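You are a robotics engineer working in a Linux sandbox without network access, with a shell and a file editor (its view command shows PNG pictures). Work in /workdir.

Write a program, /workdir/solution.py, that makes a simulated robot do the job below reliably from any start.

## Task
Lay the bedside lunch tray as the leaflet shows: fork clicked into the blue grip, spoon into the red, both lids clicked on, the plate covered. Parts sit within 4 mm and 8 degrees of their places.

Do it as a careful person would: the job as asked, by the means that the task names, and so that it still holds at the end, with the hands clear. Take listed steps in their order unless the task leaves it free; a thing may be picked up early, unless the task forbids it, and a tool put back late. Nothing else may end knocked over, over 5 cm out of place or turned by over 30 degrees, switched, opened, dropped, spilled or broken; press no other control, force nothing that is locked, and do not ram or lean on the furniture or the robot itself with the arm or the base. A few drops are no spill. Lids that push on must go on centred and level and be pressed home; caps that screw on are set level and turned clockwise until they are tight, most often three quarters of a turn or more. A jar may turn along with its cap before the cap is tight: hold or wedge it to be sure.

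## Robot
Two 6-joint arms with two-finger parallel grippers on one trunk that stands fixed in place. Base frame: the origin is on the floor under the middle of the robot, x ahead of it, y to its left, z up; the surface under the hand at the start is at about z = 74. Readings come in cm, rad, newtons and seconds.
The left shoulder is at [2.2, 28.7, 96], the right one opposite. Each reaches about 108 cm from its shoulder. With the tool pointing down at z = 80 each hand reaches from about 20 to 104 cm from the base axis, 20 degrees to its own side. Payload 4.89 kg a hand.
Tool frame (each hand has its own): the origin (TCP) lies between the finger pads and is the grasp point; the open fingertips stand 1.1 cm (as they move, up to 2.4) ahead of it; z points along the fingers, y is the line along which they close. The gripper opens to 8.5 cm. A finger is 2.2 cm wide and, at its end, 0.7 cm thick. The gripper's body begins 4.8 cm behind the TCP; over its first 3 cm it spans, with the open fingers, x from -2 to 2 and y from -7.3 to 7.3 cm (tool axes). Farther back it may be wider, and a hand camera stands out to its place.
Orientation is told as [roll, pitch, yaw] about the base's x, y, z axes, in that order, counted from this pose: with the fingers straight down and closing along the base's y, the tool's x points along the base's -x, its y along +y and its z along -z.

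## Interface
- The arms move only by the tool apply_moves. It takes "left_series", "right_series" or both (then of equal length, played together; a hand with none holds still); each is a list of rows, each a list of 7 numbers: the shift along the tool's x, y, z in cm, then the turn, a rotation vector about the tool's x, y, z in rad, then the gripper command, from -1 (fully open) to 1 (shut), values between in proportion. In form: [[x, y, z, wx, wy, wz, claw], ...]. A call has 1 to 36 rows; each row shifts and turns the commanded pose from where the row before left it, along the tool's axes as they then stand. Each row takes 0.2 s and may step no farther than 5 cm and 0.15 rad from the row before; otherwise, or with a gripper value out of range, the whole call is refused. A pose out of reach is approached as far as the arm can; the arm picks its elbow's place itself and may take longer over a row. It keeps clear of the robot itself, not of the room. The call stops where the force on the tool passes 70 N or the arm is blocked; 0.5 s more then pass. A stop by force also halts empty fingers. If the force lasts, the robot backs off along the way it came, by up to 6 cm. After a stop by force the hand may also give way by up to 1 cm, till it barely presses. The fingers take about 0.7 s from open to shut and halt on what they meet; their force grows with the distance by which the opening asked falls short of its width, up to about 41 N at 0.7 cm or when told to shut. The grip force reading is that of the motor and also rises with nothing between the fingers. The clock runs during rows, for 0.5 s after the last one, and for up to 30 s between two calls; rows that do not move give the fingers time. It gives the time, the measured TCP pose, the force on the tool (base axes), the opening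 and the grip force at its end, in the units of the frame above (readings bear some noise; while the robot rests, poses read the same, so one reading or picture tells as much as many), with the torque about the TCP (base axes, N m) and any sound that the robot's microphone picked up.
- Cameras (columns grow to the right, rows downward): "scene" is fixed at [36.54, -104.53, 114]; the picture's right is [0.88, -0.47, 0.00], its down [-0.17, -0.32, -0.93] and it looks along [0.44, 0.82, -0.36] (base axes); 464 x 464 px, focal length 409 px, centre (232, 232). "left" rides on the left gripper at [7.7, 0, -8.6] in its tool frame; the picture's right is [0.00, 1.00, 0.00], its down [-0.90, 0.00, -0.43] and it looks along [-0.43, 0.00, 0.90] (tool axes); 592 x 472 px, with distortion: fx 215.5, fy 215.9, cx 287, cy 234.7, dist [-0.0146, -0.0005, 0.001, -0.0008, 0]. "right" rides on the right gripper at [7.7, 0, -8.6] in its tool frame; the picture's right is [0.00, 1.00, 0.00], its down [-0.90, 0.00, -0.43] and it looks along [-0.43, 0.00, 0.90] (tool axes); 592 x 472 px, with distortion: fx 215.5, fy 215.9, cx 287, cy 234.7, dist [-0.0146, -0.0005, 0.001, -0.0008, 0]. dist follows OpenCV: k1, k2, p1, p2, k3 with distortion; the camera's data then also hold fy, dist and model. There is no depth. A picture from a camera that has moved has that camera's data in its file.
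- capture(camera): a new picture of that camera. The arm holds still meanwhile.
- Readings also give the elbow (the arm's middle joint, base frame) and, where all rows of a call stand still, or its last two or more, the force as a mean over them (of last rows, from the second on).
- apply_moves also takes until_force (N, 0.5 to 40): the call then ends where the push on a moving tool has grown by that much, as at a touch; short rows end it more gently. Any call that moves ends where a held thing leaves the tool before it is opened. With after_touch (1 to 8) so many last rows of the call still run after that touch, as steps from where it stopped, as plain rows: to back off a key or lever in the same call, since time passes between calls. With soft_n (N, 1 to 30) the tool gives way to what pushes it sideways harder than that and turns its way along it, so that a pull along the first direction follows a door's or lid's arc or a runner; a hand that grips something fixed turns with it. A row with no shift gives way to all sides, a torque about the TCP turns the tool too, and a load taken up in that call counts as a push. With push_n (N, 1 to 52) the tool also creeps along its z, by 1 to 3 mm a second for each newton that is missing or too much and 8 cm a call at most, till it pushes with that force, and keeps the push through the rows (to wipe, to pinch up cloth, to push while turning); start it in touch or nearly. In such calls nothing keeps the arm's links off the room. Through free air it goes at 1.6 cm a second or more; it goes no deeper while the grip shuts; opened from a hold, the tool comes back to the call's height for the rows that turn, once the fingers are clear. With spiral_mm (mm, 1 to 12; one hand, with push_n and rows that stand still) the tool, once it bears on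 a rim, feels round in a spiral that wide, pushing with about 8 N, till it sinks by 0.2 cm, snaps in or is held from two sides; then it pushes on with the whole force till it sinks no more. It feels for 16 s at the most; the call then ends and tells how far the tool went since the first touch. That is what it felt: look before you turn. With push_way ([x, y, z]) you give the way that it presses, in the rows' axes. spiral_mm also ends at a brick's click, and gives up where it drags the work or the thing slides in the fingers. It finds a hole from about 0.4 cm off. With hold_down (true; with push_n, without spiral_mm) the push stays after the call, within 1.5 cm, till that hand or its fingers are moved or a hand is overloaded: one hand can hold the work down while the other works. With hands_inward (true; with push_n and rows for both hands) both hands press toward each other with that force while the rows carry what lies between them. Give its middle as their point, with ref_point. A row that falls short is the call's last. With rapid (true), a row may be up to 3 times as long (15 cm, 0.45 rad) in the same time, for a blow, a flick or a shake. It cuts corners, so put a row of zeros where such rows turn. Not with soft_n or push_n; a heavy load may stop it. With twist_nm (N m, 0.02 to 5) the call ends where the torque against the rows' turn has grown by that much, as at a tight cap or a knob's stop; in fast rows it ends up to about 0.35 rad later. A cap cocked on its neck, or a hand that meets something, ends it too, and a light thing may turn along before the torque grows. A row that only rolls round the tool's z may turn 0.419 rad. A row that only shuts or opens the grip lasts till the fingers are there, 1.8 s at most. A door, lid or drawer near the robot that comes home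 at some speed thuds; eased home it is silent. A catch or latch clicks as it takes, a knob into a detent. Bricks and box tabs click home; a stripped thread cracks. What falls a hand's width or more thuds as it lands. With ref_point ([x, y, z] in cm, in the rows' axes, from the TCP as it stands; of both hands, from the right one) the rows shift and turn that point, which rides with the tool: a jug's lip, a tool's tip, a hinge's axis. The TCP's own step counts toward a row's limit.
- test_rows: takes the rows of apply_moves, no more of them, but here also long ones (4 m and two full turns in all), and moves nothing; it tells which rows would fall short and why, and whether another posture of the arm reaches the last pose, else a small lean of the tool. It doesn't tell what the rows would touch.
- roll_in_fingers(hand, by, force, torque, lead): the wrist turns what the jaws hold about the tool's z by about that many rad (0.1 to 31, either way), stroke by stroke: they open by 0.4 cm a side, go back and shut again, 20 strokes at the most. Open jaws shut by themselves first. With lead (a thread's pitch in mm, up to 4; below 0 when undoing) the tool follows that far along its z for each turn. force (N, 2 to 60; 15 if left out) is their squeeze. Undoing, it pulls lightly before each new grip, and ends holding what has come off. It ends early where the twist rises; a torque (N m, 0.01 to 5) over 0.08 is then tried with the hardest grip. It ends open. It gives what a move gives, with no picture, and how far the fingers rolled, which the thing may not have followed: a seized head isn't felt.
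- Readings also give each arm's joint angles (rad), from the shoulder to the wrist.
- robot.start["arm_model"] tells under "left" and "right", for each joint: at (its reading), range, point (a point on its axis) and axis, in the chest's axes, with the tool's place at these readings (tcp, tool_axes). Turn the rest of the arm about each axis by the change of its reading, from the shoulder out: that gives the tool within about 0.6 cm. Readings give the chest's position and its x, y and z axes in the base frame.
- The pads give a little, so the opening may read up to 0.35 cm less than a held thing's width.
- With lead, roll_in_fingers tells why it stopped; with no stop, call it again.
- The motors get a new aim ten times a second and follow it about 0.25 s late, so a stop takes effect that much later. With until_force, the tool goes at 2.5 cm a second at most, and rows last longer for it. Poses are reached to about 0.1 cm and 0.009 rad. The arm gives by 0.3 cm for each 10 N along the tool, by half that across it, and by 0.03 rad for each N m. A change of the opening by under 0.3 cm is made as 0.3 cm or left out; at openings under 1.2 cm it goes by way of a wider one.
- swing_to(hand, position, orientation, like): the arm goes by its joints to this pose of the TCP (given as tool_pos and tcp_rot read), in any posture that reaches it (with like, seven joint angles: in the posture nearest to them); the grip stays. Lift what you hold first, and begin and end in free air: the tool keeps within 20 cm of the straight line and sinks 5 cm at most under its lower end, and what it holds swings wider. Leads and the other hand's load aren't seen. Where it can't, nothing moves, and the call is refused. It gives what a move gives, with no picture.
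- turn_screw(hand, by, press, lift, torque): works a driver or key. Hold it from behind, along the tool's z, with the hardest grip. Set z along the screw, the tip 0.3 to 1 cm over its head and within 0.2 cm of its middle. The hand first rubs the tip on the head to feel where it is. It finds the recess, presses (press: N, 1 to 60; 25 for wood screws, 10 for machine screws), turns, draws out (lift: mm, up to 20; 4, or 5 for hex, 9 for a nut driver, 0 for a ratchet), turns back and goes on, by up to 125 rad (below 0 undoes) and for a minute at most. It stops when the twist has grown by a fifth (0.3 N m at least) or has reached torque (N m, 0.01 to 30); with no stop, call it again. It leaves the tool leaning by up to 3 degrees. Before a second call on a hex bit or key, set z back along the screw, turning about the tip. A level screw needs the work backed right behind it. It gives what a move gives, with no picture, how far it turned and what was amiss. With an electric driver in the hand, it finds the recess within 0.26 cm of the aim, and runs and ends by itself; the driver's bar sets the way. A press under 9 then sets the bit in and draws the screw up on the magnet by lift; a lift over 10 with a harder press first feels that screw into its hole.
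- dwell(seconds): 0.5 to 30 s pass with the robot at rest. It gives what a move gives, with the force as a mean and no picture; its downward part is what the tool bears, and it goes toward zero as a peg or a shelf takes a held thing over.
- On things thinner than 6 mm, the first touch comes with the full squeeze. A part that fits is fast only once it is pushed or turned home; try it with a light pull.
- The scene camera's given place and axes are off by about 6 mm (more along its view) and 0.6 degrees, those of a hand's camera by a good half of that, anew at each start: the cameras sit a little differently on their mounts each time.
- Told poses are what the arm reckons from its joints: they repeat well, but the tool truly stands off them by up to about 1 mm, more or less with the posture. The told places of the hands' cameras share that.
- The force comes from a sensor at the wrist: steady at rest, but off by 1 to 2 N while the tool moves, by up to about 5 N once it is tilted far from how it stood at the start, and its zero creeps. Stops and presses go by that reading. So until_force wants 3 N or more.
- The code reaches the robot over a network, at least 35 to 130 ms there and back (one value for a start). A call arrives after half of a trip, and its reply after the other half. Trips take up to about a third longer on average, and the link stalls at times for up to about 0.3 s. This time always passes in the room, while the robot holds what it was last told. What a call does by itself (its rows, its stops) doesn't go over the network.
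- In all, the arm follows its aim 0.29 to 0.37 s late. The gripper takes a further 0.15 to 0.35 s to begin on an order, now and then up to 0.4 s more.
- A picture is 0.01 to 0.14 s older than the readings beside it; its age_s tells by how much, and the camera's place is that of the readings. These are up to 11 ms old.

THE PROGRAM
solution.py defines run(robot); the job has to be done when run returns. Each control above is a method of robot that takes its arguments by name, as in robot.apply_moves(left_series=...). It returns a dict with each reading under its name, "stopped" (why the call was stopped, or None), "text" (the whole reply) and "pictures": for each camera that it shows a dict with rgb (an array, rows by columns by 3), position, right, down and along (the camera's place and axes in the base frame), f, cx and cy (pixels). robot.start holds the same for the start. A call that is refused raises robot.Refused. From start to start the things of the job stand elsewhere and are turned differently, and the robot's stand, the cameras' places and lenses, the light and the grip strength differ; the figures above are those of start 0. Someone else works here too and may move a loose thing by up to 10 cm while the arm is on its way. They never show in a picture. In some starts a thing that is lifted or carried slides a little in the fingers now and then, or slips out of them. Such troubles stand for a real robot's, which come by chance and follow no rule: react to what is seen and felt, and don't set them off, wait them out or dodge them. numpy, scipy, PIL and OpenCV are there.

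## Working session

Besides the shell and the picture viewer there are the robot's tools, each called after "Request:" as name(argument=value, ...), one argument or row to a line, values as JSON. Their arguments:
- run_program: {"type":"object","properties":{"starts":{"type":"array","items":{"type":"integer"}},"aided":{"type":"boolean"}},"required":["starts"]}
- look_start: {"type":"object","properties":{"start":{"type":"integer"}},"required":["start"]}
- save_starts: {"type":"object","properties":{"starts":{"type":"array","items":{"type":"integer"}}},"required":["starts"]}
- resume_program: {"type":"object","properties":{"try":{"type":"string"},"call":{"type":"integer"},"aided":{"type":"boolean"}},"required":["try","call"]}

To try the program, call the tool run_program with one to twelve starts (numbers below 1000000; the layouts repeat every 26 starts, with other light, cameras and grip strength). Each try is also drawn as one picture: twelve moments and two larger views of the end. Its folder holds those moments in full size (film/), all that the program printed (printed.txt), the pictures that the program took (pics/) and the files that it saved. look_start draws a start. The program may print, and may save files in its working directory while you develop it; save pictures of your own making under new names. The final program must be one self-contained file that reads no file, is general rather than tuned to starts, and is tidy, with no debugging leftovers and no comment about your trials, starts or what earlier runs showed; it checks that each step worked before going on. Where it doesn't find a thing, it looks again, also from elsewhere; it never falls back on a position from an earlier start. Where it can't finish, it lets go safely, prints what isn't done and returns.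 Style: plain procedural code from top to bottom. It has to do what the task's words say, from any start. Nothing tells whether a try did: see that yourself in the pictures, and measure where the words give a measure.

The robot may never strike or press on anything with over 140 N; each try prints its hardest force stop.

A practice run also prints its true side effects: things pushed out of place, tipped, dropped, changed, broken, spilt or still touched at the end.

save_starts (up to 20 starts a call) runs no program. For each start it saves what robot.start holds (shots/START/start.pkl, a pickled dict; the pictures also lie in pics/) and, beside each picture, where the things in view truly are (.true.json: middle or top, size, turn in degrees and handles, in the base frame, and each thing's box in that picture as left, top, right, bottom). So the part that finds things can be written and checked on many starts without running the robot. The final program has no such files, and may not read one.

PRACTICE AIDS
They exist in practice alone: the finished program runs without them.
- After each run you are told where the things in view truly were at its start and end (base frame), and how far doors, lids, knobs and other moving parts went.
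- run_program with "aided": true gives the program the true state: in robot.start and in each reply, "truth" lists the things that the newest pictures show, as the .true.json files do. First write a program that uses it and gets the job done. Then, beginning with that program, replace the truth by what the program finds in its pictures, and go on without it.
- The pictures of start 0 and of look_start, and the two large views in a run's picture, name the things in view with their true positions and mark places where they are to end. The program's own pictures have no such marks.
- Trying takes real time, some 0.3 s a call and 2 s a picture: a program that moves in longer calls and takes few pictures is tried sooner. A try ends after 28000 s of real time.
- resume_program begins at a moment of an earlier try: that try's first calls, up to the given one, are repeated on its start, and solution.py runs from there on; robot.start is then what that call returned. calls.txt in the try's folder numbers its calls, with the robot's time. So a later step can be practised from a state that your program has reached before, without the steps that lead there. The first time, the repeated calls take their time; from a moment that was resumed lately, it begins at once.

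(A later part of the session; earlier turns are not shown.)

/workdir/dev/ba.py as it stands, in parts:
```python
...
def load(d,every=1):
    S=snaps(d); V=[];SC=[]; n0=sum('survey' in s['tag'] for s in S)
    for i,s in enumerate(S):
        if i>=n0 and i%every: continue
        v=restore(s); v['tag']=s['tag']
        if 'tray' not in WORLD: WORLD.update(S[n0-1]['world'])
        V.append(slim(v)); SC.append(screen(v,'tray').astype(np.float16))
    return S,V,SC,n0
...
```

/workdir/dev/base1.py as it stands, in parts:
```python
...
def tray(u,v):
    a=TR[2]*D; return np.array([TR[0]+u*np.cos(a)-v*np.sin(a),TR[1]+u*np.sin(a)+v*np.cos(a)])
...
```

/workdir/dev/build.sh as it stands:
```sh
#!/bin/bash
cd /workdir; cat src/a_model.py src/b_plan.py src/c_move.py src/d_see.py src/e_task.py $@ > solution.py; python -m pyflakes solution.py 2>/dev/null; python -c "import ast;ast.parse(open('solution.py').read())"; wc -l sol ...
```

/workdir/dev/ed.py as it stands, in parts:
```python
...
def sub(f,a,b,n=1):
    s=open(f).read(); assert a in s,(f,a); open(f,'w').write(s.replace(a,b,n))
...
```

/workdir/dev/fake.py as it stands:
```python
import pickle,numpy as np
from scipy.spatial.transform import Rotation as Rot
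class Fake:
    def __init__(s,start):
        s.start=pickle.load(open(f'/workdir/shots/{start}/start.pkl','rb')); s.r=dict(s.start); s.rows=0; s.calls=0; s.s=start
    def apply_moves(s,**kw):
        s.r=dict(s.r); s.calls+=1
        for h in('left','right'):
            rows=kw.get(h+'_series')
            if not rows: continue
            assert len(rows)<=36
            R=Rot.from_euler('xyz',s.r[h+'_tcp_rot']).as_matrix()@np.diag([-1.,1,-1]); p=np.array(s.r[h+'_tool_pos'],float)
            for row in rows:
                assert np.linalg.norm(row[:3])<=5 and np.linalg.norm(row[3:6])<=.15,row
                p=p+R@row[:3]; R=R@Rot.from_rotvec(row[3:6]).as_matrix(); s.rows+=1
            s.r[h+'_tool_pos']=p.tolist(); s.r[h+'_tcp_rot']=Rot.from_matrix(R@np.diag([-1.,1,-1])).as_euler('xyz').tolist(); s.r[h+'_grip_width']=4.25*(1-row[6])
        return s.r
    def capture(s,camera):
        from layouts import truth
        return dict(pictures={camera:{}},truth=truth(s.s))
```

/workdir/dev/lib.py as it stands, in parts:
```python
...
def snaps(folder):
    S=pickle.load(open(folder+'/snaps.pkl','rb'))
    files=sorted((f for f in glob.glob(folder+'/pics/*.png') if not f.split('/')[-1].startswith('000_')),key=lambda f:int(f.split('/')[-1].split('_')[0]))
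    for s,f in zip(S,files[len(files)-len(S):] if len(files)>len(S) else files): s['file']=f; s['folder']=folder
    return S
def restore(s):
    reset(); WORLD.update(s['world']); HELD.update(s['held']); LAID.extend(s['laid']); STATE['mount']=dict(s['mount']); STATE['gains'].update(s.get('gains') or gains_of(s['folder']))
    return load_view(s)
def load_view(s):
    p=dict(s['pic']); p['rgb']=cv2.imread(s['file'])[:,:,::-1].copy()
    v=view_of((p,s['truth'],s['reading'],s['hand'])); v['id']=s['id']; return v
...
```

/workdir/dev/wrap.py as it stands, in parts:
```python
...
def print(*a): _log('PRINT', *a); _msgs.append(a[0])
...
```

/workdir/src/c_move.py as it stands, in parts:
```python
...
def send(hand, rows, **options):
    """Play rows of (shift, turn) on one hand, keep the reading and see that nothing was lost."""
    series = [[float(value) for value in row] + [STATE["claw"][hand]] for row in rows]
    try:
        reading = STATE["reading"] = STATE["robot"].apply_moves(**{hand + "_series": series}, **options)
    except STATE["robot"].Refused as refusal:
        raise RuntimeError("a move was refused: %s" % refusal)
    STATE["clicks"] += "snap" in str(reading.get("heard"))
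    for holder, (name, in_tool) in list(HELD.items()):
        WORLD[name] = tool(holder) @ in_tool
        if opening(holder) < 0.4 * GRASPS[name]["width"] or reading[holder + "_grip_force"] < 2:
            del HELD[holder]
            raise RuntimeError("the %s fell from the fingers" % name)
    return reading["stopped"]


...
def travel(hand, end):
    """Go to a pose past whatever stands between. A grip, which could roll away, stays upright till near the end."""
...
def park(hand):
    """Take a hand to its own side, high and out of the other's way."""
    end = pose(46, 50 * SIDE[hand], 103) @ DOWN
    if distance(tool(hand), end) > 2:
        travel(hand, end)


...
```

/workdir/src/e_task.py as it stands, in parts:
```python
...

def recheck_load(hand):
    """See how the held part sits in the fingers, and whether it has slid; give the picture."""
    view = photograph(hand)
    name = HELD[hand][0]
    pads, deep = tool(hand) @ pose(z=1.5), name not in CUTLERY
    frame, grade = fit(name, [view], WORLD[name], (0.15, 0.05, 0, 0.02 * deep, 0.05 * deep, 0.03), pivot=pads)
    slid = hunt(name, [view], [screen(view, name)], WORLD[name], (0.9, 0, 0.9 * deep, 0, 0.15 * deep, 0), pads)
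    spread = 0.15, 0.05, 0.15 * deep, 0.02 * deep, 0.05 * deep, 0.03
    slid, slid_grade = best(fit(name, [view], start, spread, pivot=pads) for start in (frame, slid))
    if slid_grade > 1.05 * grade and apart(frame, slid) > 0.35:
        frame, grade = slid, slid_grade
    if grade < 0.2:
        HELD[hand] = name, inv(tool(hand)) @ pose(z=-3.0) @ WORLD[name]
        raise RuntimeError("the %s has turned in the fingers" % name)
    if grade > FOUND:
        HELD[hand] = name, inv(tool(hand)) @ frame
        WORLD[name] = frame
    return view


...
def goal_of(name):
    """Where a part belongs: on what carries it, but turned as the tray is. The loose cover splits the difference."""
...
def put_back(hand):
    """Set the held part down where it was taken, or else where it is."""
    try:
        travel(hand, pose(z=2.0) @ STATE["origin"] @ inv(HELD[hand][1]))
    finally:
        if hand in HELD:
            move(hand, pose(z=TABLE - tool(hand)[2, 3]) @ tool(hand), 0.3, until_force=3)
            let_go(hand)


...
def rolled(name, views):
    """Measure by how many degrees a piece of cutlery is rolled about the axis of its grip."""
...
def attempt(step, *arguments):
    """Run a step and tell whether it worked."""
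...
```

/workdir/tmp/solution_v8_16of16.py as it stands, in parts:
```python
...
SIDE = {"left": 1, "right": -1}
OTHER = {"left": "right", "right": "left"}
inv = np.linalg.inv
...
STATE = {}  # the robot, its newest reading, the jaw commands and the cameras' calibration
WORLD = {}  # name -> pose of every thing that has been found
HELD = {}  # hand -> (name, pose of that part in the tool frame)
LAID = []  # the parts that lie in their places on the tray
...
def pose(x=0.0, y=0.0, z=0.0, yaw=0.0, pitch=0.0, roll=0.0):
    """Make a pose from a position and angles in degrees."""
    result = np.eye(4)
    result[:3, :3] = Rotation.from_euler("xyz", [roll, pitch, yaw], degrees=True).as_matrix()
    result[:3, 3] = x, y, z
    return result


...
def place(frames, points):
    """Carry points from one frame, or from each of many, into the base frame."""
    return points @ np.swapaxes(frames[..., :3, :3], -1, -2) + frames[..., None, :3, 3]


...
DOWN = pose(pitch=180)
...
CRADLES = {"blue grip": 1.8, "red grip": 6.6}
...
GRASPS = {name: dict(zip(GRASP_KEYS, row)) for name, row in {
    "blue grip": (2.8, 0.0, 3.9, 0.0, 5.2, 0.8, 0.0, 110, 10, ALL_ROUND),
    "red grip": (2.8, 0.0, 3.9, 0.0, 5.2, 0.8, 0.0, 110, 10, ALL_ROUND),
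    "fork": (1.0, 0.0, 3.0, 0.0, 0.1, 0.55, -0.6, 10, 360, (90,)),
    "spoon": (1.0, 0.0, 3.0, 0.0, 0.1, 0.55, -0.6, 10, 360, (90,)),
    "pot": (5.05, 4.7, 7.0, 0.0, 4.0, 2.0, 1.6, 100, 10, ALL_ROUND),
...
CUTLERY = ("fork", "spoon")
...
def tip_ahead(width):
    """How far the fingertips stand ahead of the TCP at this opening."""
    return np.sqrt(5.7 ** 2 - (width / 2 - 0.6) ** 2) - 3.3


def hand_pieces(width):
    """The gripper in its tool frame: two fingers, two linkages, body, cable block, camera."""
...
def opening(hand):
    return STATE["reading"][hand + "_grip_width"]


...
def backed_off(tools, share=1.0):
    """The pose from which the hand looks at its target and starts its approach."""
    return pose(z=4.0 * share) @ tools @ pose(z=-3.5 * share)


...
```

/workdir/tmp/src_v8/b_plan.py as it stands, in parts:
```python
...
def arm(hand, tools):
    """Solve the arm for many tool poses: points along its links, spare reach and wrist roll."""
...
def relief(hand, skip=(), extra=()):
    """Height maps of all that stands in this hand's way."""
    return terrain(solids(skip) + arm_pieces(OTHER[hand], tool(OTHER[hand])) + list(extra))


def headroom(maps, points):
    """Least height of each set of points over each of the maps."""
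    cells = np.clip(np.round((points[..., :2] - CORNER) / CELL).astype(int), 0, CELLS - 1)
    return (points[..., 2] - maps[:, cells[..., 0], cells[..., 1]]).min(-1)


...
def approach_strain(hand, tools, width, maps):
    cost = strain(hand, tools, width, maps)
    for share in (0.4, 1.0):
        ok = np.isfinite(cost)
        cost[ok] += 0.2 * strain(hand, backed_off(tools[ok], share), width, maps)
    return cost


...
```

```bash
cd /workdir/dev; python - <<'EOF'
exec(open('ed.py').read())
sub(C,'''        if opening(holder) < 0.4 * GRASPS[name]["width"] or reading[holder + "_grip_force"] < 2:
''','''        least = 0.2 if name in CUTLERY else 0.4 * GRASPS[name]["width"]
        if opening(holder) < least or reading[holder + "_grip_force"] < 2:
''')
sub(E,'''def recheck_load(hand):
''','''def on_edge(hand):
    """Whether a held piece of cutlery has turned, so that the fingers pinch its faces."""
    return HELD[hand][0] in CUTLERY and opening(hand) < 0.7


def recheck_load(hand):
''')
sub(E,'''    if grade < 0.2:
''','''    if grade < 0.2 or on_edge(hand):
''')
sub(E,'''    """Set the held part down where it was taken, or else where it is."""
    try:
        travel(hand, pose(z=2.0) @ STATE["origin"] @ inv(HELD[hand][1]))
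''','''    """Set the held part down where it was taken, or else where it is. Cutlery on edge is tipped onto the tray."""
    name, in_tool = HELD[hand]
    spot = goal_of(name) @ pose(y=6.5, pitch=25) if on_edge(hand) else STATE["origin"]
    try:
        park(OTHER[hand])
        travel(hand, pose(z=2.0) @ spot @ inv(in_tool))
''')
EOF
sed -n '/^def begin/,/^def viewpoint/p' ../src/c_move.py; sed -n '70,90p' wrap.py; python - <<'EOF'
exec(open('lib.py').read())
import base64,pickle
S=snaps('../runs/033_start1016'); s=[s for s in S if s['id']==305][0]
keep={k:s[k] for k in('world','held','laid','mount','claw','gains','origin')}
open('inj_edge.py','w').write('''

import base64
_K=_pk.loads(base64.b64decode(%r))
def survey():
    WORLD.update(_K['world']); HELD.update(_K['held']); LAID[:]=_K['laid']
    for k in ('mount','claw','gains','origin'): STATE[k]=_K[k]
    attempt(recheck_load,'right')
    attempt(lay,'fork',1) and LAID.append('fork')
'''%base64.b64encode(pickle.dumps(keep)).decode())
print(keep['held'].keys(),keep['laid'],keep['claw'])
EOF
sed -n 303,306p ../runs/033_start1016/calls.txt; ./build.sh dev/wrap.py dev/inj_edge.py
```

```text
def begin(robot):
    for table in (STATE, WORLD, HELD, LAID):
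        table.clear()
    start = robot.start
    STATE.update(robot=robot, reading=start, clicks=0, tried=[], claw={}, shoulder={}, mount={}, gains={})
    for hand in SIDE:
        STATE["claw"][hand] = -1.0
        STATE["mount"][hand] = np.eye(4)
        STATE["shoulder"][hand] = np.add(start["chest position"], start["arm_model"][hand]["point"][0])


CAMERA = np.array([[0, -0.9027, -0.4303, 7.685], [1, 0, 0, 0], [0, -0.4303, 0.9027, -8.566], [0, 0, 0, 1]])


def viewpoint(target, away, yaw, lean):
    try: _run(_Robot(robot))
    except Exception as e:
        _log(_tb.format_exc()); _print('CRASH', repr(e))
    finally:
        _pk.dump(_S, open('snaps.pkl', 'wb')); _print(len(_msgs) - 1, 'problems;', *_msgs[-1:], 'cpu %.0f' % _tm.process_time())
dict_keys(['right']) ['blue grip', 'red grip'] {'left': 1.0, 'right': 1.0}
303 648.2 s apply_moves
304 649.8 s apply_moves
305 649.9 s capture
306 651.3 s apply_moves
1778 solution.py
```

Request:
resume_program(
  try="033_start1016",
  call=305,
  aided=true,
)

```text
start 1016: the program ran to its end; ended at 1998 s after 709 calls; force stops 0; side effects: none; picture: runs/034_start1016/film.png
truly, at the start (base frame, cm): bedside tray middle [74.7, 3.5, 75.5], turned 91.0 degrees; lipped plate middle [63.9, 39.2, 75.6], turned -127.0 degrees; pea soup bowl middle [96.8, -11.1, 76.3], turned 84.0 degrees; two-handled holder middle [76.5, -25.0, 76.5], turned -86.0 degrees; peach dessert pot middle [76.9, -37.7, 76.2], turned 40.0 degrees; tablet cup middle [93.8, 2.4, 75.5], turned 91.0 degrees; plate cover middle [92.2, 40.4, 76.8], turned 140.0 degrees; feeding beaker middle [86.4, -22.1, 78.6], turned -84.0 degrees; diet card middle [96.0, 12.5, 77.3], turned -111.0 degrees; weighted grip middle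 [63.1, 58.2, 79.0], turned -19.0 degrees; weighted grip middle [82.7, 58.0, 79.0], turned -85.0 degrees; short fork middle [63.3, -38.2, 75.8], turned 0.0 degrees; short spoon middle [68.3, -37.9, 75.5], turned 0.0 degrees; soup bowl lid middle [90.9, -32.1, 75.5], turned 177.0 degrees; spout lid middle [65.5, -23.4, 75.7], turned -82.0 degrees; cutlery rest middle [65.8, -37.4, 74.7], turned -90.0 degrees
truly, at the end (base frame, cm): bedside tray middle [76.2, 2.7, 75.5], turned 89.0 degrees; lipped plate middle [80.2, -7.9, 76.3], turned 89.0 degrees; pea soup bowl middle [84.5, 17.1, 77.1], turned 104.0 degrees; two-handled holder middle [68.7, 15.3, 77.2], turned -91.0 degrees; peach dessert pot middle [66.5, 4.0, 76.9], turned 39.0 degrees; tablet cup middle [66.3, -3.4, 76.2], turned 149.0 degrees; plate cover middle [80.2, -8.0, 79.9], turned 136.0 degrees; feeding beaker middle [68.7, 15.2, 79.7], turned -85.0 degrees; diet card middle [66.0, -11.6, 77.2], turned -91.0 degrees; weighted grip middle [84.3, 4.4, 76.6], turned -91.0 degrees; weighted grip middle [84.4, 9.2, 76.6], turned 89.0 degrees; short fork middle [77.4, 4.5, 76.4], turned 89.0 degrees; short spoon middle [77.8, 9.3, 76.5], turned -91.0 degrees; soup bowl lid middle [84.5, 17.1, 80.2], turned 175.0 degrees; spout lid middle [68.7, 15.2, 85.0], turned 88.0 degrees; cutlery rest middle [65.8, -37.5, 74.7], turned -90.0 degrees
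6 problems; not done: fork cpu 107
```

```bash
cd /workdir; L=runs/034_start1016/log.txt; grep "PRINT\|> level\|> roll_grip\|= rolled\|> lay\|= search" $L | cut -c1-130 | head -40
```

```text
 649.9  PRINT 650 s: the fork has turned in the fingers
 649.9  > lay (fork, 1)
 732.3    = search  -> None ERR fork [ 0.03 -0.03  0.15] tilt 90/87 yaw 87/87.0 19s
 849.0  > lay (spoon, 0)
 972.1  PRINT 972 s: the spoon does not go into its grip
 972.1  > lay (spoon, 1)
1032.8    = search  -> None ERR spoon [-0.02  0.18  0.11] tilt 90/90 yaw -180/0.0 6s
1072.8  PRINT 1073 s: the red grip has left its place
1072.8  > lay (red grip, 0)
1098.7  PRINT 1099 s: the red grip could not be grasped
1098.7  > lay (red grip, 1)
1162.0    = search  -> None ERR red grip [ 0.09 -0.03 -0.04] tilt 90/90 yaw 89/-91.0 8s
1224.6  > lay (spoon, 2)
1266.8    = search  -> None ERR spoon [-0.02  0.18  0.11] tilt 90/90 yaw -180/0.0 8s
1409.1  > level_cutlery ()
1431.3    = rolled (fork) -> -176.80  
1431.3    = rolled (spoon) -> 1.77  
1440.0    > roll_grip (fork, 176.80)
1440.0  PRINT 1440 s: no hand can turn the fork
1440.0  > level_cutlery ()
1460.0    = rolled (fork) -> -176.89  
1460.0    = rolled (spoon) -> 2.17  
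1469.1    > roll_grip (fork, 176.89)
1469.1  PRINT 1469 s: no hand can turn the fork
1469.1  > lay (pot, 0)
1504.7  > lay (cup, 0)
1541.3  > lay (card, 0)
1586.9  > lay (plate, 0)
1623.5  > lay (cover, 0)
1676.9  > lay (bowl, 0)
1715.5  > lay (bowl lid, 0)
1788.2  > lay (holder, 0)
1830.1  > lay (beaker, 0)
1906.6  > lay (spout lid, 0)
1997.7  PRINT not done: fork
```

```bash
cd /workdir/dev; sed -n '/^def arm(/,/^def arm_pieces/p;/^def strain/,/^def blend/p' ../src/b_plan.py; cat > t_turn.py <<'EOF'
exec(open('lib.py').read())
S=snaps('../runs/034_start1016'); s=[s for s in S if 'level_cutlery' in s['tag']][-1]; restore(s)
r=STATE['reading']
for h in SIDE: r[h+'_tool_pos']=[46,50*SIDE[h],103]; r[h+'_tcp_rot']=[0,0,0]
for name in CUTLERY:
  turn=177; strokes=5; axis,width=goal_of(name)@pose(0,-6.4,.12),3.4
  for hand in SIDE:
    maps=relief(hand,skip=[*CUTLERY,*CRADLES])
    for yaw in (90,-90):
        tools=np.array([axis@pose(pitch=share*turn/strokes)@pose(yaw=yaw)@DOWN@pose(z=.6-tip_ahead(width)) for share in (-.5,0,.5)])
        links,spare,roll=arm(hand,tools)
        print(name,hand,yaw,np.round(approach_strain(hand,tools,width,maps),1),'spare',np.round(spare,2),'roll',np.round(roll),'room',[np.round(headroom(maps[:1],place(tools,p))[0].min(),2) for p in hand_pieces(width)])
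print({k:np.round(v[:3,3],1) for k,v in WORLD.items() if v[0,3]>88})
EOF
python t_turn.py
```

```text
def arm(hand, tools):
    """Solve the arm for many tool poses: points along its links, spare reach and wrist roll."""
    side, base = SIDE[hand], STATE["shoulder"][hand]
    ahead = tools[:, :3, 2]
    wrist = tools[:, :3, 3] - 24.22 * ahead
    x, y = (wrist - base)[:, :2].T
    azimuth = np.arctan2(y, x) + side * np.arcsin(np.minimum(13.4 / np.hypot(x, y), 1))
    out = np.c_[np.cos(azimuth), np.sin(azimuth), 0 * azimuth]
    across = np.cross([0, 0, 1], out)
    axis = np.cross(ahead, across)
    bend = norm(axis, axis=1)
    axis /= bend[:, None] + 1e-9
    knuckle = wrist - 10 * axis
    far, high = ((knuckle - base) * out).sum(1), knuckle[:, 2] - base[2]
    span = np.hypot(far, high)
    rise = np.arctan2(high, far) + np.arccos(np.clip((42.5 ** 2 + span ** 2 - 39.2 ** 2) / (85 * span), -1, 1))
    elbow = base + 42.5 * (np.cos(rise)[:, None] * out + np.sin(rise)[:, None] * [0, 0, 1])
    links = [wrist + k * ahead for k in (-3, 4, 9)] + [knuckle + k * axis for k in (-3, 5)]
    links += [knuckle + side * k * across for k in (6, 13)]
    links += [knuckle + side * 12.7 * across + k * (elbow - knuckle - side * 12.7 * across)
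              for k in (0.15, 0.3, 0.45, 0.6, 0.8, 1.0)]
    roll = np.degrees(np.arctan2((axis * tools[:, :3, 1]).sum(1), -(axis * tools[:, :3, 0]).sum(1)))
    spare = np.min([81.7 - span, 12 * (bend - 0.35), 0.5 * (far - 21), 0.15 * (172 - np.abs(roll))], 0)
    return np.stack(links, 1), spare, roll


def arm_pieces(hand, frame):
def strain(hand, tools, width, maps):
    """Cost of standing at each tool pose; infinite if out of reach or touching anything."""
    links, spare, _ = arm(hand, tools)
    cost = np.full(len(tools), np.inf)
    ok = (spare > 0.6) & (tools[:, 2, 2] < -0.4)
    if ok.any():
        pieces = hand_pieces(width)
        fingers, body, limb = (
            MARGINS[(headroom(maps, points) > least).sum(0)] for points, least in (
                (place(tools[ok], np.concatenate(pieces[:2])), 0.05),
                (place(tools[ok], np.concatenate(pieces[2:])), 0.35), (arm_points(links[ok]), 1.5)))
        cost[ok] = np.where((fingers > 0) & (body > 0.5) & (limb > 1.5),
                            0.8 / (fingers + 0.1) + 1.5 / (body + 0.05) + 1.5 / spare[ok], np.inf)
    return cost


def backed_off(tools, share=1.0):
    """The pose from which the hand looks at its target and starts its approach."""
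    return pose(z=4.0 * share) @ tools @ pose(z=-3.5 * share)


def approach_strain(hand, tools, width, maps):
    cost = strain(hand, tools, width, maps)
    for share in (0.4, 1.0):
        ok = np.isfinite(cost)
        cost[ok] += 0.2 * strain(hand, backed_off(tools[ok], share), width, maps)
    return cost


def blend(start, end, shares, winding, delay):
fork left 90 [2.9 3.2 inf] spare [2.06 1.19 0.48] roll [158. 164. 169.] room [np.float64(0.6), np.float64(0.6), np.float64(3.85), np.float64(3.85), np.float64(7.36), np.float64(8.32), np.float64(8.49)]
fork left -90 [2.9 1.8 1.7] spare [2.07 5.74 7.25] roll [-22. -16. -11.] room [np.float64(0.6), np.float64(0.6), np.float64(3.85), np.float64(3.85), np.float64(7.36), np.float64(7.84), np.float64(10.27)]
fork right 90 [2.7 3.1 inf] spare [ 1.67  1.57 -2.95] roll [-161. -157. -151.] room [np.float64(0.6), np.float64(0.6), np.float64(3.85), np.float64(3.85), np.float64(7.36), np.float64(8.32), np.float64(8.49)]
fork right -90 [1.8 3.1 inf] spare [ 5.58  1.57 -2.95] roll [19. 23. 29.] room [np.float64(0.6), np.float64(0.6), np.float64(3.85), np.float64(3.85), np.float64(7.36), np.float64(7.84), np.float64(10.27)]
spoon left 90 [2.7 4.2 inf] spare [1.67 0.78 0.03] roll [161. 167. 172.] room [np.float64(0.6), np.float64(0.6), np.float64(3.85), np.float64(3.59), np.float64(7.36), np.float64(8.32), np.float64(8.86)]
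spoon left -90 [2.  1.7 1.7] spare [4.32 7.66 7.24] roll [-19. -13.  -8.] room [np.float64(0.6), np.float64(0.6), np.float64(3.59), np.float64(3.85), np.float64(7.36), np.float64(7.84), np.float64(10.27)]
spoon right 90 [2.5 inf inf] spare [ 2.07 -1.06 -5.83] roll [-158. -155. -149.] room [np.float64(0.6), np.float64(0.6), np.float64(3.85), np.float64(3.59), np.float64(7.36), np.float64(8.32), np.float64(8.86)]
spoon right -90 [2.1 inf inf] spare [ 3.19 -1.06 -5.83] roll [22. 25. 31.] room [np.float64(0.6), np.float64(0.6), np.float64(3.59), np.float64(3.85), np.float64(7.36), np.float64(7.84), np.float64(10.27)]
{'leaflet': array([102.8,   5. ,  74. ]), 'cover': array([92.2, 40.4, 74. ]), 'bowl': array([ 96.8, -11. ,  74. ]), 'bowl lid': array([ 90.8, -32. ,  74. ]), 'stand': array([96. , 12.4, 74. ]), 'card': array([96. , 12.4, 74.8]), 'cup': array([93.8,  2.5, 74. ]), 'blue grip': array([89.3,  4.3, 76.6]), 'red grip': array([89.4,  9.1, 76.6])}
```

```bash
cd /workdir/dev; sed -n '/def restore/,/^def load_view/p' lib.py | head -20; awk '$1>1455 && $1<1470' ../runs/034_start1016/log.txt | grep -v "= fit" | cut -c1-150; sed -n '/^def arm_pieces/,/^def solids/p' ../src/b_plan.py; python - <<'EOF'
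exec(open('lib.py').read())
S=snaps('../runs/034_start1016'); s=[s for s in S if 'level_cutlery' in s['tag']][-1]; restore(s)
print(STATE['shoulder'], s['reading']['chest position'], s['reading']['left_elbow'])
EOF
```

```text
def restore(s):
    reset(); WORLD.update(s['world']); HELD.update(s['held']); LAID.extend(s['laid']); STATE['mount']=dict(s['mount']); STATE['gains'].update(s.get('gains') or gains_of(s['folder']))
    return load_view(s)
def load_view(s):
1460.0    photo 405 left look_at:
1460.0    = rolled (fork) -> -176.89  
1460.0    = rolled (spoon) -> 2.17  
1460.0    .406 l 22  [ 45.85  50.   102.87] F [-0.3 -0.1 -0.1] w 8.51 g 0.0   
1469.1    > roll_grip (fork, 176.89)
1469.1    ! roll_grip RuntimeError('no hand can turn the fork')
1469.1  ! level_cutlery RuntimeError('no hand can turn the fork')
1469.1  PRINT 1469 s: no hand can turn the fork
1469.1  > lay (pot, 0)
1469.1    = misplaced (pot) -> 95.43  
1469.1    > make_way (pot)
1469.1      = plan (pot) -> (right, <-0.00 -0.00 4.07|-90 0 180>, 7.00, 0.00 ..)  
1469.1    > take (pot, f)
1469.1      = plan (pot) -> (right, <-0.00 -0.00 4.07|-90 0 180>, 7.00, 0.00 ..)  
1469.1      .407 r 12  [ 74.32 -16.82 101.48] F [ 0.3 -0.5  0.8] w 3.01 g 0.0   
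def arm_pieces(hand, frame):
    """A whole arm as convex pieces, with room for the robot's own collision check."""
    links = arm(hand, frame[None])[0][0]
    pieces = [place(frame, piece) for piece in hand_pieces(opening(hand))]
    return ([(piece[:, None] + 1.5 * BALL).reshape(-1, 3) for piece in pieces]
            + [centre + 8.0 * BALL for centre in links])


def solids(skip):
{'left': array([ 6., 42., 96.]), 'right': array([  6., -42.,  96.])} [-0.01, -0.01, 96.01] [39.3, 34.1, 121.2]
```

```bash
cd /workdir/dev; cat > t_turn.py <<'EOF'
exec(open('lib.py').read())
S=snaps('../runs/034_start1016'); s=[s for s in S if 'level_cutlery' in s['tag']][-1]; restore(s)
r=STATE['reading']; print(r['right_tool_pos'],r['right_tcp_rot'],r['right_grip_width'])
r['left_tool_pos']=[46,50,103]; r['left_tcp_rot']=[0,0,0]
name='fork'; turn=176.89; strokes=5; axis,width=goal_of(name)@pose(0,-6.4,.12),3.4
for hand in SIDE:
    maps=relief(hand,skip=[*CUTLERY,*CRADLES])
    for yaw in (90,-90):
        tools=np.array([axis@pose(pitch=share*turn/strokes)@pose(yaw=yaw)@DOWN@pose(z=.6-tip_ahead(width)) for share in (-.5,0,.5)])
        print(hand,yaw,np.round(approach_strain(hand,tools,width,maps),1),np.round(arm(hand,tools)[1],2))
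import pickle
for d in sorted(glob.glob('../shots/*'))[:40:6]:
    st=pickle.load(open(d+'/start.pkl','rb')); print(d,st['chest position'],st['arm_model']['left']['point'][0],st['arm_model']['right']['point'][0])
EOF
python t_turn.py; sed -n '/^def roll_grip/,/^    park(OTHER/p' ../solution.py; grep -n "def reset" -A8 lib.py
```

```text
[45.76, -49.98, 102.83] [0.002, 0.0, -0.004] 3.01
left 90 [2.9 3.2 inf] [2.06 1.19 0.48]
left -90 [2.9 1.8 1.7] [2.07 5.74 7.25]
right 90 [2.7 3.1 inf] [ 1.67  1.57 -2.95]
right -90 [1.8 3.1 inf] [ 5.58  1.57 -2.95]
../shots/0 [0.0, 0.01, 95.99] [6.0, 42.0, 0.0] [6.0, -42.0, 0.0]
../shots/14 [0.0, 0.0, 95.99] [6.0, 42.0, 0.0] [6.0, -42.0, 0.0]
../shots/2 [-0.01, -0.01, 96.0] [6.0, 42.0, 0.0] [6.0, -42.0, 0.0]
../shots/25 [0.01, -0.01, 95.99] [6.0, 42.0, 0.0] [6.0, -42.0, 0.0]
../shots/8 [-0.02, -0.0, 96.0] [6.0, 42.0, 0.0] [6.0, -42.0, 0.0]
def roll_grip(name, turn):
    """Roll a grip in its cradle, stroke by stroke, and the cutlery with it."""
    strokes = int(abs(turn) / 37) + 1
    axis, width = goal_of(name) @ pose(0, -6.4, 0.12), 3.4
    choices = []
    for hand in SIDE:
        maps = relief(hand, skip=[*CUTLERY, *CRADLES])
        for yaw in (90, -90):
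            tools = np.array([axis @ pose(pitch=share * turn / strokes) @ pose(yaw=yaw) @ DOWN
                              @ pose(z=0.6 - tip_ahead(width)) for share in (-0.5, 0, 0.5)])
            choices.append((approach_strain(hand, tools, width, maps).sum(), hand, tools))
    cost, hand, tools = min(choices, key=lambda choice: choice[0])
    if not np.isfinite(cost):
        raise RuntimeError("no hand can turn the %s" % name)
    park(OTHER[hand])
7:def reset():
8-    STATE.clear(); WORLD.clear(); HELD.clear(); LAID.clear()
9-    STATE.update(gains={h:np.ones(3) for h in SIDE},robot=Rep(),tried=[],claw={},shoulder={h:np.array([6,42.*s,96]) for h,s in SIDE.items()},mount={h:np.eye(4) for h in SIDE})
10-def view_of(snap):
11-    p,t,l,h=snap[:4]; STATE['robot'].p=p; STATE['reading']=l; v=photograph(h); v['rgb']=p['rgb']; v['truth']=t; return v
12-def snaps(folder):
13-    S=pickle.load(open(folder+'/snaps.pkl','rb'))
14-    files=sorted((f for f in glob.glob(folder+'/pics/*.png') if not f.split('/')[-1].startswith('000_')),key=lambda f:int(f.split('/')[-1].split('_')[0]))
15-    for s,f in zip(S,files[len(files)-len(S):] if len(files)>len(S) else files): s['file']=f; s['folder']=folder
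```

```bash
cd /workdir; cat > solution.py <<'EOF'
def run(robot):
    s = robot.start
    print(s["chest position"], [s["arm_model"][h]["point"][:2] for h in ("left", "right")])
EOF
```

```text
(no output)
```

Request:
resume_program(
  try="033_start1016",
  call=305,
  aided=true,
)

```text
start 1016: the program ran to its end; ended at 650 s after 0 calls; force stops 0; side effects: lt tray is still touched; lt fork is still touched; picture: runs/035_start1016/film.png
truly, at the start (base frame, cm): bedside tray middle [74.7, 3.5, 75.5], turned 91.0 degrees; lipped plate middle [63.9, 39.2, 75.6], turned -127.0 degrees; pea soup bowl middle [96.8, -11.1, 76.3], turned 84.0 degrees; two-handled holder middle [76.5, -25.0, 76.5], turned -86.0 degrees; peach dessert pot middle [76.9, -37.7, 76.2], turned 40.0 degrees; tablet cup middle [93.8, 2.4, 75.5], turned 91.0 degrees; plate cover middle [92.2, 40.4, 76.8], turned 140.0 degrees; feeding beaker middle [86.4, -22.1, 78.6], turned -84.0 degrees; diet card middle [96.0, 12.5, 77.3], turned -111.0 degrees; weighted grip middle [63.1, 58.2, 79.0], turned -19.0 degrees; weighted grip middle [82.7, 58.0, 79.0], turned -85.0 degrees; short fork middle [63.3, -38.2, 75.8], turned 0.0 degrees; short spoon middle [68.3, -37.9, 75.5], turned 0.0 degrees; soup bowl lid middle [90.9, -32.1, 75.5], turned 177.0 degrees; spout lid middle [65.5, -23.4, 75.7], turned -82.0 degrees; cutlery rest middle [65.8, -37.4, 74.7], turned -90.0 degrees
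truly, at the end (base frame, cm): bedside tray middle [76.2, 2.8, 75.4], turned 89.0 degrees; lipped plate middle [63.9, 39.2, 75.6], turned -127.0 degrees; pea soup bowl middle [96.8, -11.1, 76.3], turned 84.0 degrees; two-handled holder middle [76.5, -25.0, 76.5], turned -86.0 degrees; peach dessert pot middle [76.9, -37.7, 76.2], turned 40.0 degrees; tablet cup middle [93.8, 2.4, 75.5], turned 91.0 degrees; plate cover middle [92.2, 40.4, 76.8], turned 140.0 degrees; feeding beaker middle [86.4, -22.1, 78.6], turned -84.0 degrees; diet card middle [96.0, 12.5, 77.3], turned -111.0 degrees; weighted grip middle [84.1, 4.4, 76.6], turned -91.0 degrees; weighted grip middle [84.1, 9.3, 76.6], turned -90.0 degrees; short fork middle [70.7, 4.6, 77.0], turned 85.0 degrees; short spoon middle [68.3, -37.9, 75.5], turned 0.0 degrees; soup bowl lid middle [90.9, -32.1, 75.5], turned 177.0 degrees; spout lid middle [65.5, -23.4, 75.7], turned -82.0 degrees; card stand middle [96.0, 12.5, 75.0], turned -111.0 degrees
[-0.08, -0.01, 95.98] [[[6.0, 42.0, 0.0], [5.5, 28.21, 0.0]], [[6.0, -42.0, 0.0], [3.99, -28.35, 0.0]]]
```

```bash
cd /workdir/dev; ./build.sh; head -6 lib.py
```

```text
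1695 solution.py
import sys,time,glob,pickle,os; os.environ['OMP_NUM_THREADS']='1'; sys.path[:0]=['/workdir','/workdir/dev']
import tw
exec(compile(''.join(open(f'/workdir/src/{n}.py').read() for n in('a_model','b_plan','c_move','d_see','e_task')),'SRC','exec'))
np.set_printoptions(suppress=True,linewidth=200,precision=3)
class Rep:
    def capture(s,camera): return dict(pictures={camera:s.p})
```

```bash
cd /workdir/dev; cat > t_turn.py <<'EOF'
exec(open('lib.py').read())
S=snaps('../runs/034_start1016'); L=[s for s in S if 'level_cutlery' in s['tag']][-4:]; restore(L[-1]); V=[load_view(s) for s in L]
print([rolled(n,V) for n in CUTLERY])
r=STATE['reading']
for pos,rot in (([46,50,103],[0,0,0]),([45.85,50,102.87],[0,0,0])):
  for sh in (0,-.08):
    STATE['shoulder']['left']=np.array([6+sh,42,96]); r['left_tool_pos']=pos; r['left_tcp_rot']=rot
    name='fork'; turn=176.89; strokes=5; axis,width=goal_of(name)@pose(0,-6.4,.12),3.4; hand='left'; yaw=-90
    maps=relief(hand,skip=[*CUTLERY,*CRADLES])
    tools=np.array([axis@pose(pitch=share*turn/strokes)@pose(yaw=yaw)@DOWN@pose(z=.6-tip_ahead(width)) for share in (-.5,0,.5)])
    print(approach_strain(hand,tools,width,maps),[np.round(arm(hand,backed_off(tools,k))[1],2) for k in (0,.4,1)])
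print(tools[:,:3,3],tools[:,:3,2])
EOF
python t_turn.py
```

```text
[np.float64(-176.8948375859844), np.float64(2.1681136784447035)]
[2.862 1.836 1.745] [array([2.07, 5.74, 7.25]), array([1.57, 5.42, 7.25]), array([0.61, 4.73, 7.25])]
[  inf 1.841 1.745] [array([2.  , 5.67, 7.25]), array([1.5 , 5.35, 7.25]), array([0.54, 4.66, 7.25])]
[2.862 1.836 1.745] [array([2.07, 5.74, 7.25]), array([1.57, 5.42, 7.25]), array([0.61, 4.73, 7.25])]
[  inf 1.841 1.745] [array([2.  , 5.67, 7.25]), array([1.5 , 5.35, 7.25]), array([0.54, 4.66, 7.25])]
[[84.125  3.857 78.213]
 [84.134  4.371 78.293]
 [84.142  4.886 78.213]] [[ 0.005  0.304 -0.953]
 [ 0.     0.    -1.   ]
 [-0.005 -0.304 -0.953]]
```

```bash
cd /workdir/dev; python - <<'EOF'
exec(open('ed.py').read())
sub(E,'''        for yaw in (90, -90):
            tools = np.array([axis @ pose(pitch=share * turn / strokes) @ pose(yaw=yaw) @ DOWN
                              @ pose(z=0.6 - tip_ahead(width)) for share in (-0.5, 0, 0.5)])
            choices.append((approach_strain(hand, tools, width, maps).sum(), hand, tools))
''','''        for yaw, lean in [(yaw, lean) for yaw in (90, -90) for lean in (0, -15, 15, -30, 30)]:
            tools = np.array([axis @ pose(pitch=share * turn / strokes) @ pose(yaw=yaw, pitch=lean) @ DOWN
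                              @ pose(z=0.6 - tip_ahead(width)) for share in (-0.5, 0, 0.5)])
            choices.append((approach_strain(hand, tools, width, maps).sum() + abs(lean) / 15, hand, tools))
''')
EOF
sed -n '/^def pose/,/^def twist/p' ../src/a_model.py; cat t_dry.py | head -30
```

```text
def pose(x=0.0, y=0.0, z=0.0, yaw=0.0, pitch=0.0, roll=0.0):
    """Make a pose from a position and angles in degrees."""
    result = np.eye(4)
    result[:3, :3] = Rotation.from_euler("xyz", [roll, pitch, yaw], degrees=True).as_matrix()
    result[:3, 3] = x, y, z
    return result


def twist(vector):
"""dry run with perfect sight: planning only"""
exec(open('lib.py').read())
import fake
from layouts import truth
note_=[]; cur={}
def survey():
    s=STATE['robot'].s; park('left'); park('right')
    fs=glob.glob(f'/workdir/runs/019_start{s}/snap_001_survey.pkl')
    W=tw.layout(fs[0].rsplit('/',1)[0])[0] if fs else tw.world_of(truth(s))
    if 'leaflet' not in W: W['leaflet']=pose(W['tray'][0,3]+31,W['tray'][1,3],74,-90)
    WORLD.update(W); cur['miss']=[n for n in STEPS if n not in W]
photograph=lambda h:None; recheck=lambda n,v:0; recheck_load=lambda h:None; gone=lambda n,v:False; watch=lambda v,t:False; inspect=lambda:None
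def search(n):
    if n not in WORLD: raise RuntimeError('unseen')
push_till_click=lambda *a:True; fit=lambda n,v,f,*a,**k:(f,1)
def level_cutlery():
    for n,a in (('fork',180),('spoon',-10)):
        for h in SIDE: park(h)
        roll_grip(n,a)
_jaws=jaws; _move=move; _follow=follow; _take=take
def take(name,goal):
    cur['name']=name; return _take(name,goal)
def jaws(h,w):
    n=cur.get('name'); fr=sys._getframe(1)
    if fr.f_code.co_name=='take' and w==GRASPS[n]['squeeze']: w=GRASPS[n]['width']
    _jaws(h,w)
def move(h,end,step=2.,**o):
    fn=sys._getframe(1).f_code.co_name
    if fn=='put' and o: end=pose(z=.7)@end
    r=_move(h,end,step,**o)
```

```bash
cd /workdir; ls; cat dev/build.sh; cd dev; cat t_dry.py | head -80; grep -n "def roll_grip" -A45 ../src/*.py
```

```text
dev
pics
runs
shots
solution.py
src
start0
tmp
#!/bin/bash
cd /workdir; cat src/a_model.py src/b_plan.py src/c_move.py src/d_see.py src/e_task.py $@ > solution.py; python -m pyflakes solution.py 2>/dev/null; python -c "import ast;ast.parse(open('solution.py').read())"; wc -l solution.py
"""dry run with perfect sight: planning only"""
exec(open('lib.py').read())
import fake
from layouts import truth
note_=[]; cur={}
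def survey():
    s=STATE['robot'].s; park('left'); park('right')
    fs=glob.glob(f'/workdir/runs/019_start{s}/snap_001_survey.pkl')
    W=tw.layout(fs[0].rsplit('/',1)[0])[0] if fs else tw.world_of(truth(s))
    if 'leaflet' not in W: W['leaflet']=pose(W['tray'][0,3]+31,W['tray'][1,3],74,-90)
    WORLD.update(W); cur['miss']=[n for n in STEPS if n not in W]
photograph=lambda h:None; recheck=lambda n,v:0; recheck_load=lambda h:None; gone=lambda n,v:False; watch=lambda v,t:False; inspect=lambda:None
def search(n):
    if n not in WORLD: raise RuntimeError('unseen')
push_till_click=lambda *a:True; fit=lambda n,v,f,*a,**k:(f,1)
def level_cutlery():
    for n,a in (('fork',180),('spoon',-10)):
        for h in SIDE: park(h)
        roll_grip(n,a)
_jaws=jaws; _move=move; _follow=follow; _take=take
def take(name,goal):
    cur['name']=name; return _take(name,goal)
def jaws(h,w):
    n=cur.get('name'); fr=sys._getframe(1)
    if fr.f_code.co_name=='take' and w==GRASPS[n]['squeeze']: w=GRASPS[n]['width']
    _jaws(h,w)
def move(h,end,step=2.,**o):
    fn=sys._getframe(1).f_code.co_name
    if fn=='put' and o: end=pose(z=.7)@end
    r=_move(h,end,step,**o)
    return 'touch' if fn=='touch_down' and o else r
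def follow(h,path,step=3.5,**o):
    if len(path)>2 and h in HELD:
        n,it=HELD[h]; z=place(path@it,np.concatenate(SOLIDS[n]))[...,2].min(1)-74; d=norm(np.diff(path[:,:3,3],axis=0),axis=1)
        note_.append('%s%s %s%.0f/%.1f/%.0f'%(n[:2],n.split()[-1][0]*(' ' in n),h[0],d.sum(),(z[1:]@d)/d.sum(),z.max()))
    return _follow(h,path,step,**o)
fake.Fake.Refused=KeyError
if __name__=='__main__':
  for s in map(int,sys.argv[1:]):
    f=fake.Fake(s); f.r.update(left_grip_force=9,right_grip_force=9); f.start=f.r; note_.clear(); t=time.time(); msgs=[]; print0=print
    globals()['print']=lambda *a,**k:msgs.append(a[0].split(': ')[-1])
    run(f); del globals()['print']
    print(s,' '.join(note_),cur['miss'],set(msgs)-{'the tray is laid','unseen'},f.calls,f.rows,round(time.time()-t),flush=True)
../src/e_task.py:584:def roll_grip(name, turn):
../src/e_task.py-585-    """Roll a grip in its cradle, stroke by stroke, and the cutlery with it."""
../src/e_task.py-586-    strokes = int(abs(turn) / 37) + 1
../src/e_task.py-587-    axis, width = goal_of(name) @ pose(0, -6.4, 0.12), 3.4
../src/e_task.py-588-    choices = []
../src/e_task.py-589-    for hand in SIDE:
../src/e_task.py-590-        maps = relief(hand, skip=[*CUTLERY, *CRADLES])
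../src/e_task.py-591-        for yaw, lean in [(yaw, lean) for yaw in (90, -90) for lean in (0, -15, 15, -30, 30)]:
../src/e_task.py-592-            tools = np.array([axis @ pose(pitch=share * turn / strokes) @ pose(yaw=yaw, pitch=lean) @ DOWN
../src/e_task.py-593-                              @ pose(z=0.6 - tip_ahead(width)) for share in (-0.5, 0, 0.5)])
../src/e_task.py-594-            choices.append((approach_strain(hand, tools, width, maps).sum() + abs(lean) / 15, hand, tools))
../src/e_task.py-595-    cost, hand, tools = min(choices, key=lambda choice: choice[0])
../src/e_task.py-596-    if not np.isfinite(cost):
../src/e_task.py-597-        raise RuntimeError("no hand can turn the %s" % name)
../src/e_task.py-598-    park(OTHER[hand])
../src/e_task.py-599-    jaws(hand, width)
../src/e_task.py-600-    travel(hand, backed_off(tools[1]))
../src/e_task.py-601-    settle(hand, pose(z=2.5) @ tools[1])
../src/e_task.py-602-    move(hand, tools[1], 0.5, until_force=4)
../src/e_task.py-603-    for _ in range(strokes):
../src/e_task.py-604-        settle(hand, tools[0])
../src/e_task.py-605-        jaws(hand, 0.0)
../src/e_task.py-606-        follow(hand, [tool(hand), *pose(z=0.4) @ tools], 0.5)
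../src/e_task.py-607-        move(hand, pose(z=-0.2) @ tools[2], 0.2, until_force=3)
../src/e_task.py-608-        jaws(hand, width)
../src/e_task.py-609-    move(hand, tools[1])
../src/e_task.py-610-    move(hand, backed_off(tools[1]))
../src/e_task.py-611-    park(hand)
../src/e_task.py-612-
../src/e_task.py-613-
../src/e_task.py-614-def level_cutlery():
../src/e_task.py-615-    """See that fork and spoon lie level and the right way up, and make them if they do not."""
../src/e_task.py-616-    names = [name for name in CUTLERY if name in LAID]
../src/e_task.py-617-    for _ in range(10):
../src/e_task.py-618-        views = look_round(np.mean([goal_of(name)[:3, 3] for name in names], 0), 20)
../src/e_task.py-619-        rolls = {name: rolled(name, views) for name in names}
../src/e_task.py-620-        name = max(rolls, key=lambda part: abs(rolls[part]))
../src/e_task.py-621-        if abs(rolls[name]) < 4:
../src/e_task.py-622-            return
../src/e_task.py-623-        park_both()
../src/e_task.py-624-        roll_grip(name, -rolls[name])
../src/e_task.py-625-    raise RuntimeError("the cutlery does not lie level")
../src/e_task.py-626-
../src/e_task.py-627-
../src/e_task.py-628-def press_lid(name):
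../src/e_task.py-629-    """Press a lid home with a fingertip on either side of its knob or spout."""
```

```bash
cd /workdir/dev; ./build.sh; nproc; (for g in "0 1 2 3 4 5 6" "7 8 9 10 11 12 13" "14 15 16 17 18 19" "20 21 22 23 24 25"; do timeout 560 python t_dry.py $g > ../tmp/dry_$(echo $g | cut -d' ' -f1).txt 2>&1 & done; wait); cat ../tmp/dry_{0,7,14,20}.txt | sed -E 's/^([0-9]+) .*(\[[^]]*\] .*)$/\1 \2/'
```

```text
1695 solution.py
2
0 [] set() 273 1903 49
1 [] set() 276 1913 48
2 [] set() 278 2143 47
3 [] set() 290 2044 51
4 [] set() 276 1905 51
5 [] set() 274 1869 45
6 [] set() 275 1931 22
7 [] set() 273 1881 48
8 [] set() 273 1896 48
9 [] set() 274 1892 49
10 [] set() 275 1880 42
11 [] set() 275 1907 46
12 [] set() 275 1921 55
13 [] set() 275 1876 24
14 [] set() 278 2153 52
15 [] set() 273 1845 41
16 [] set() 276 1888 46
17 [] set() 273 1862 48
18 [] set() 276 1851 48
19 [] set() 275 1885 53
20 [] set() 276 1898 46
21 [] set() 274 1853 44
22 [] set() 275 1881 48
23 [] set() 274 1895 48
24 [] set() 273 1896 48
25 [] set() 274 1931 52
```

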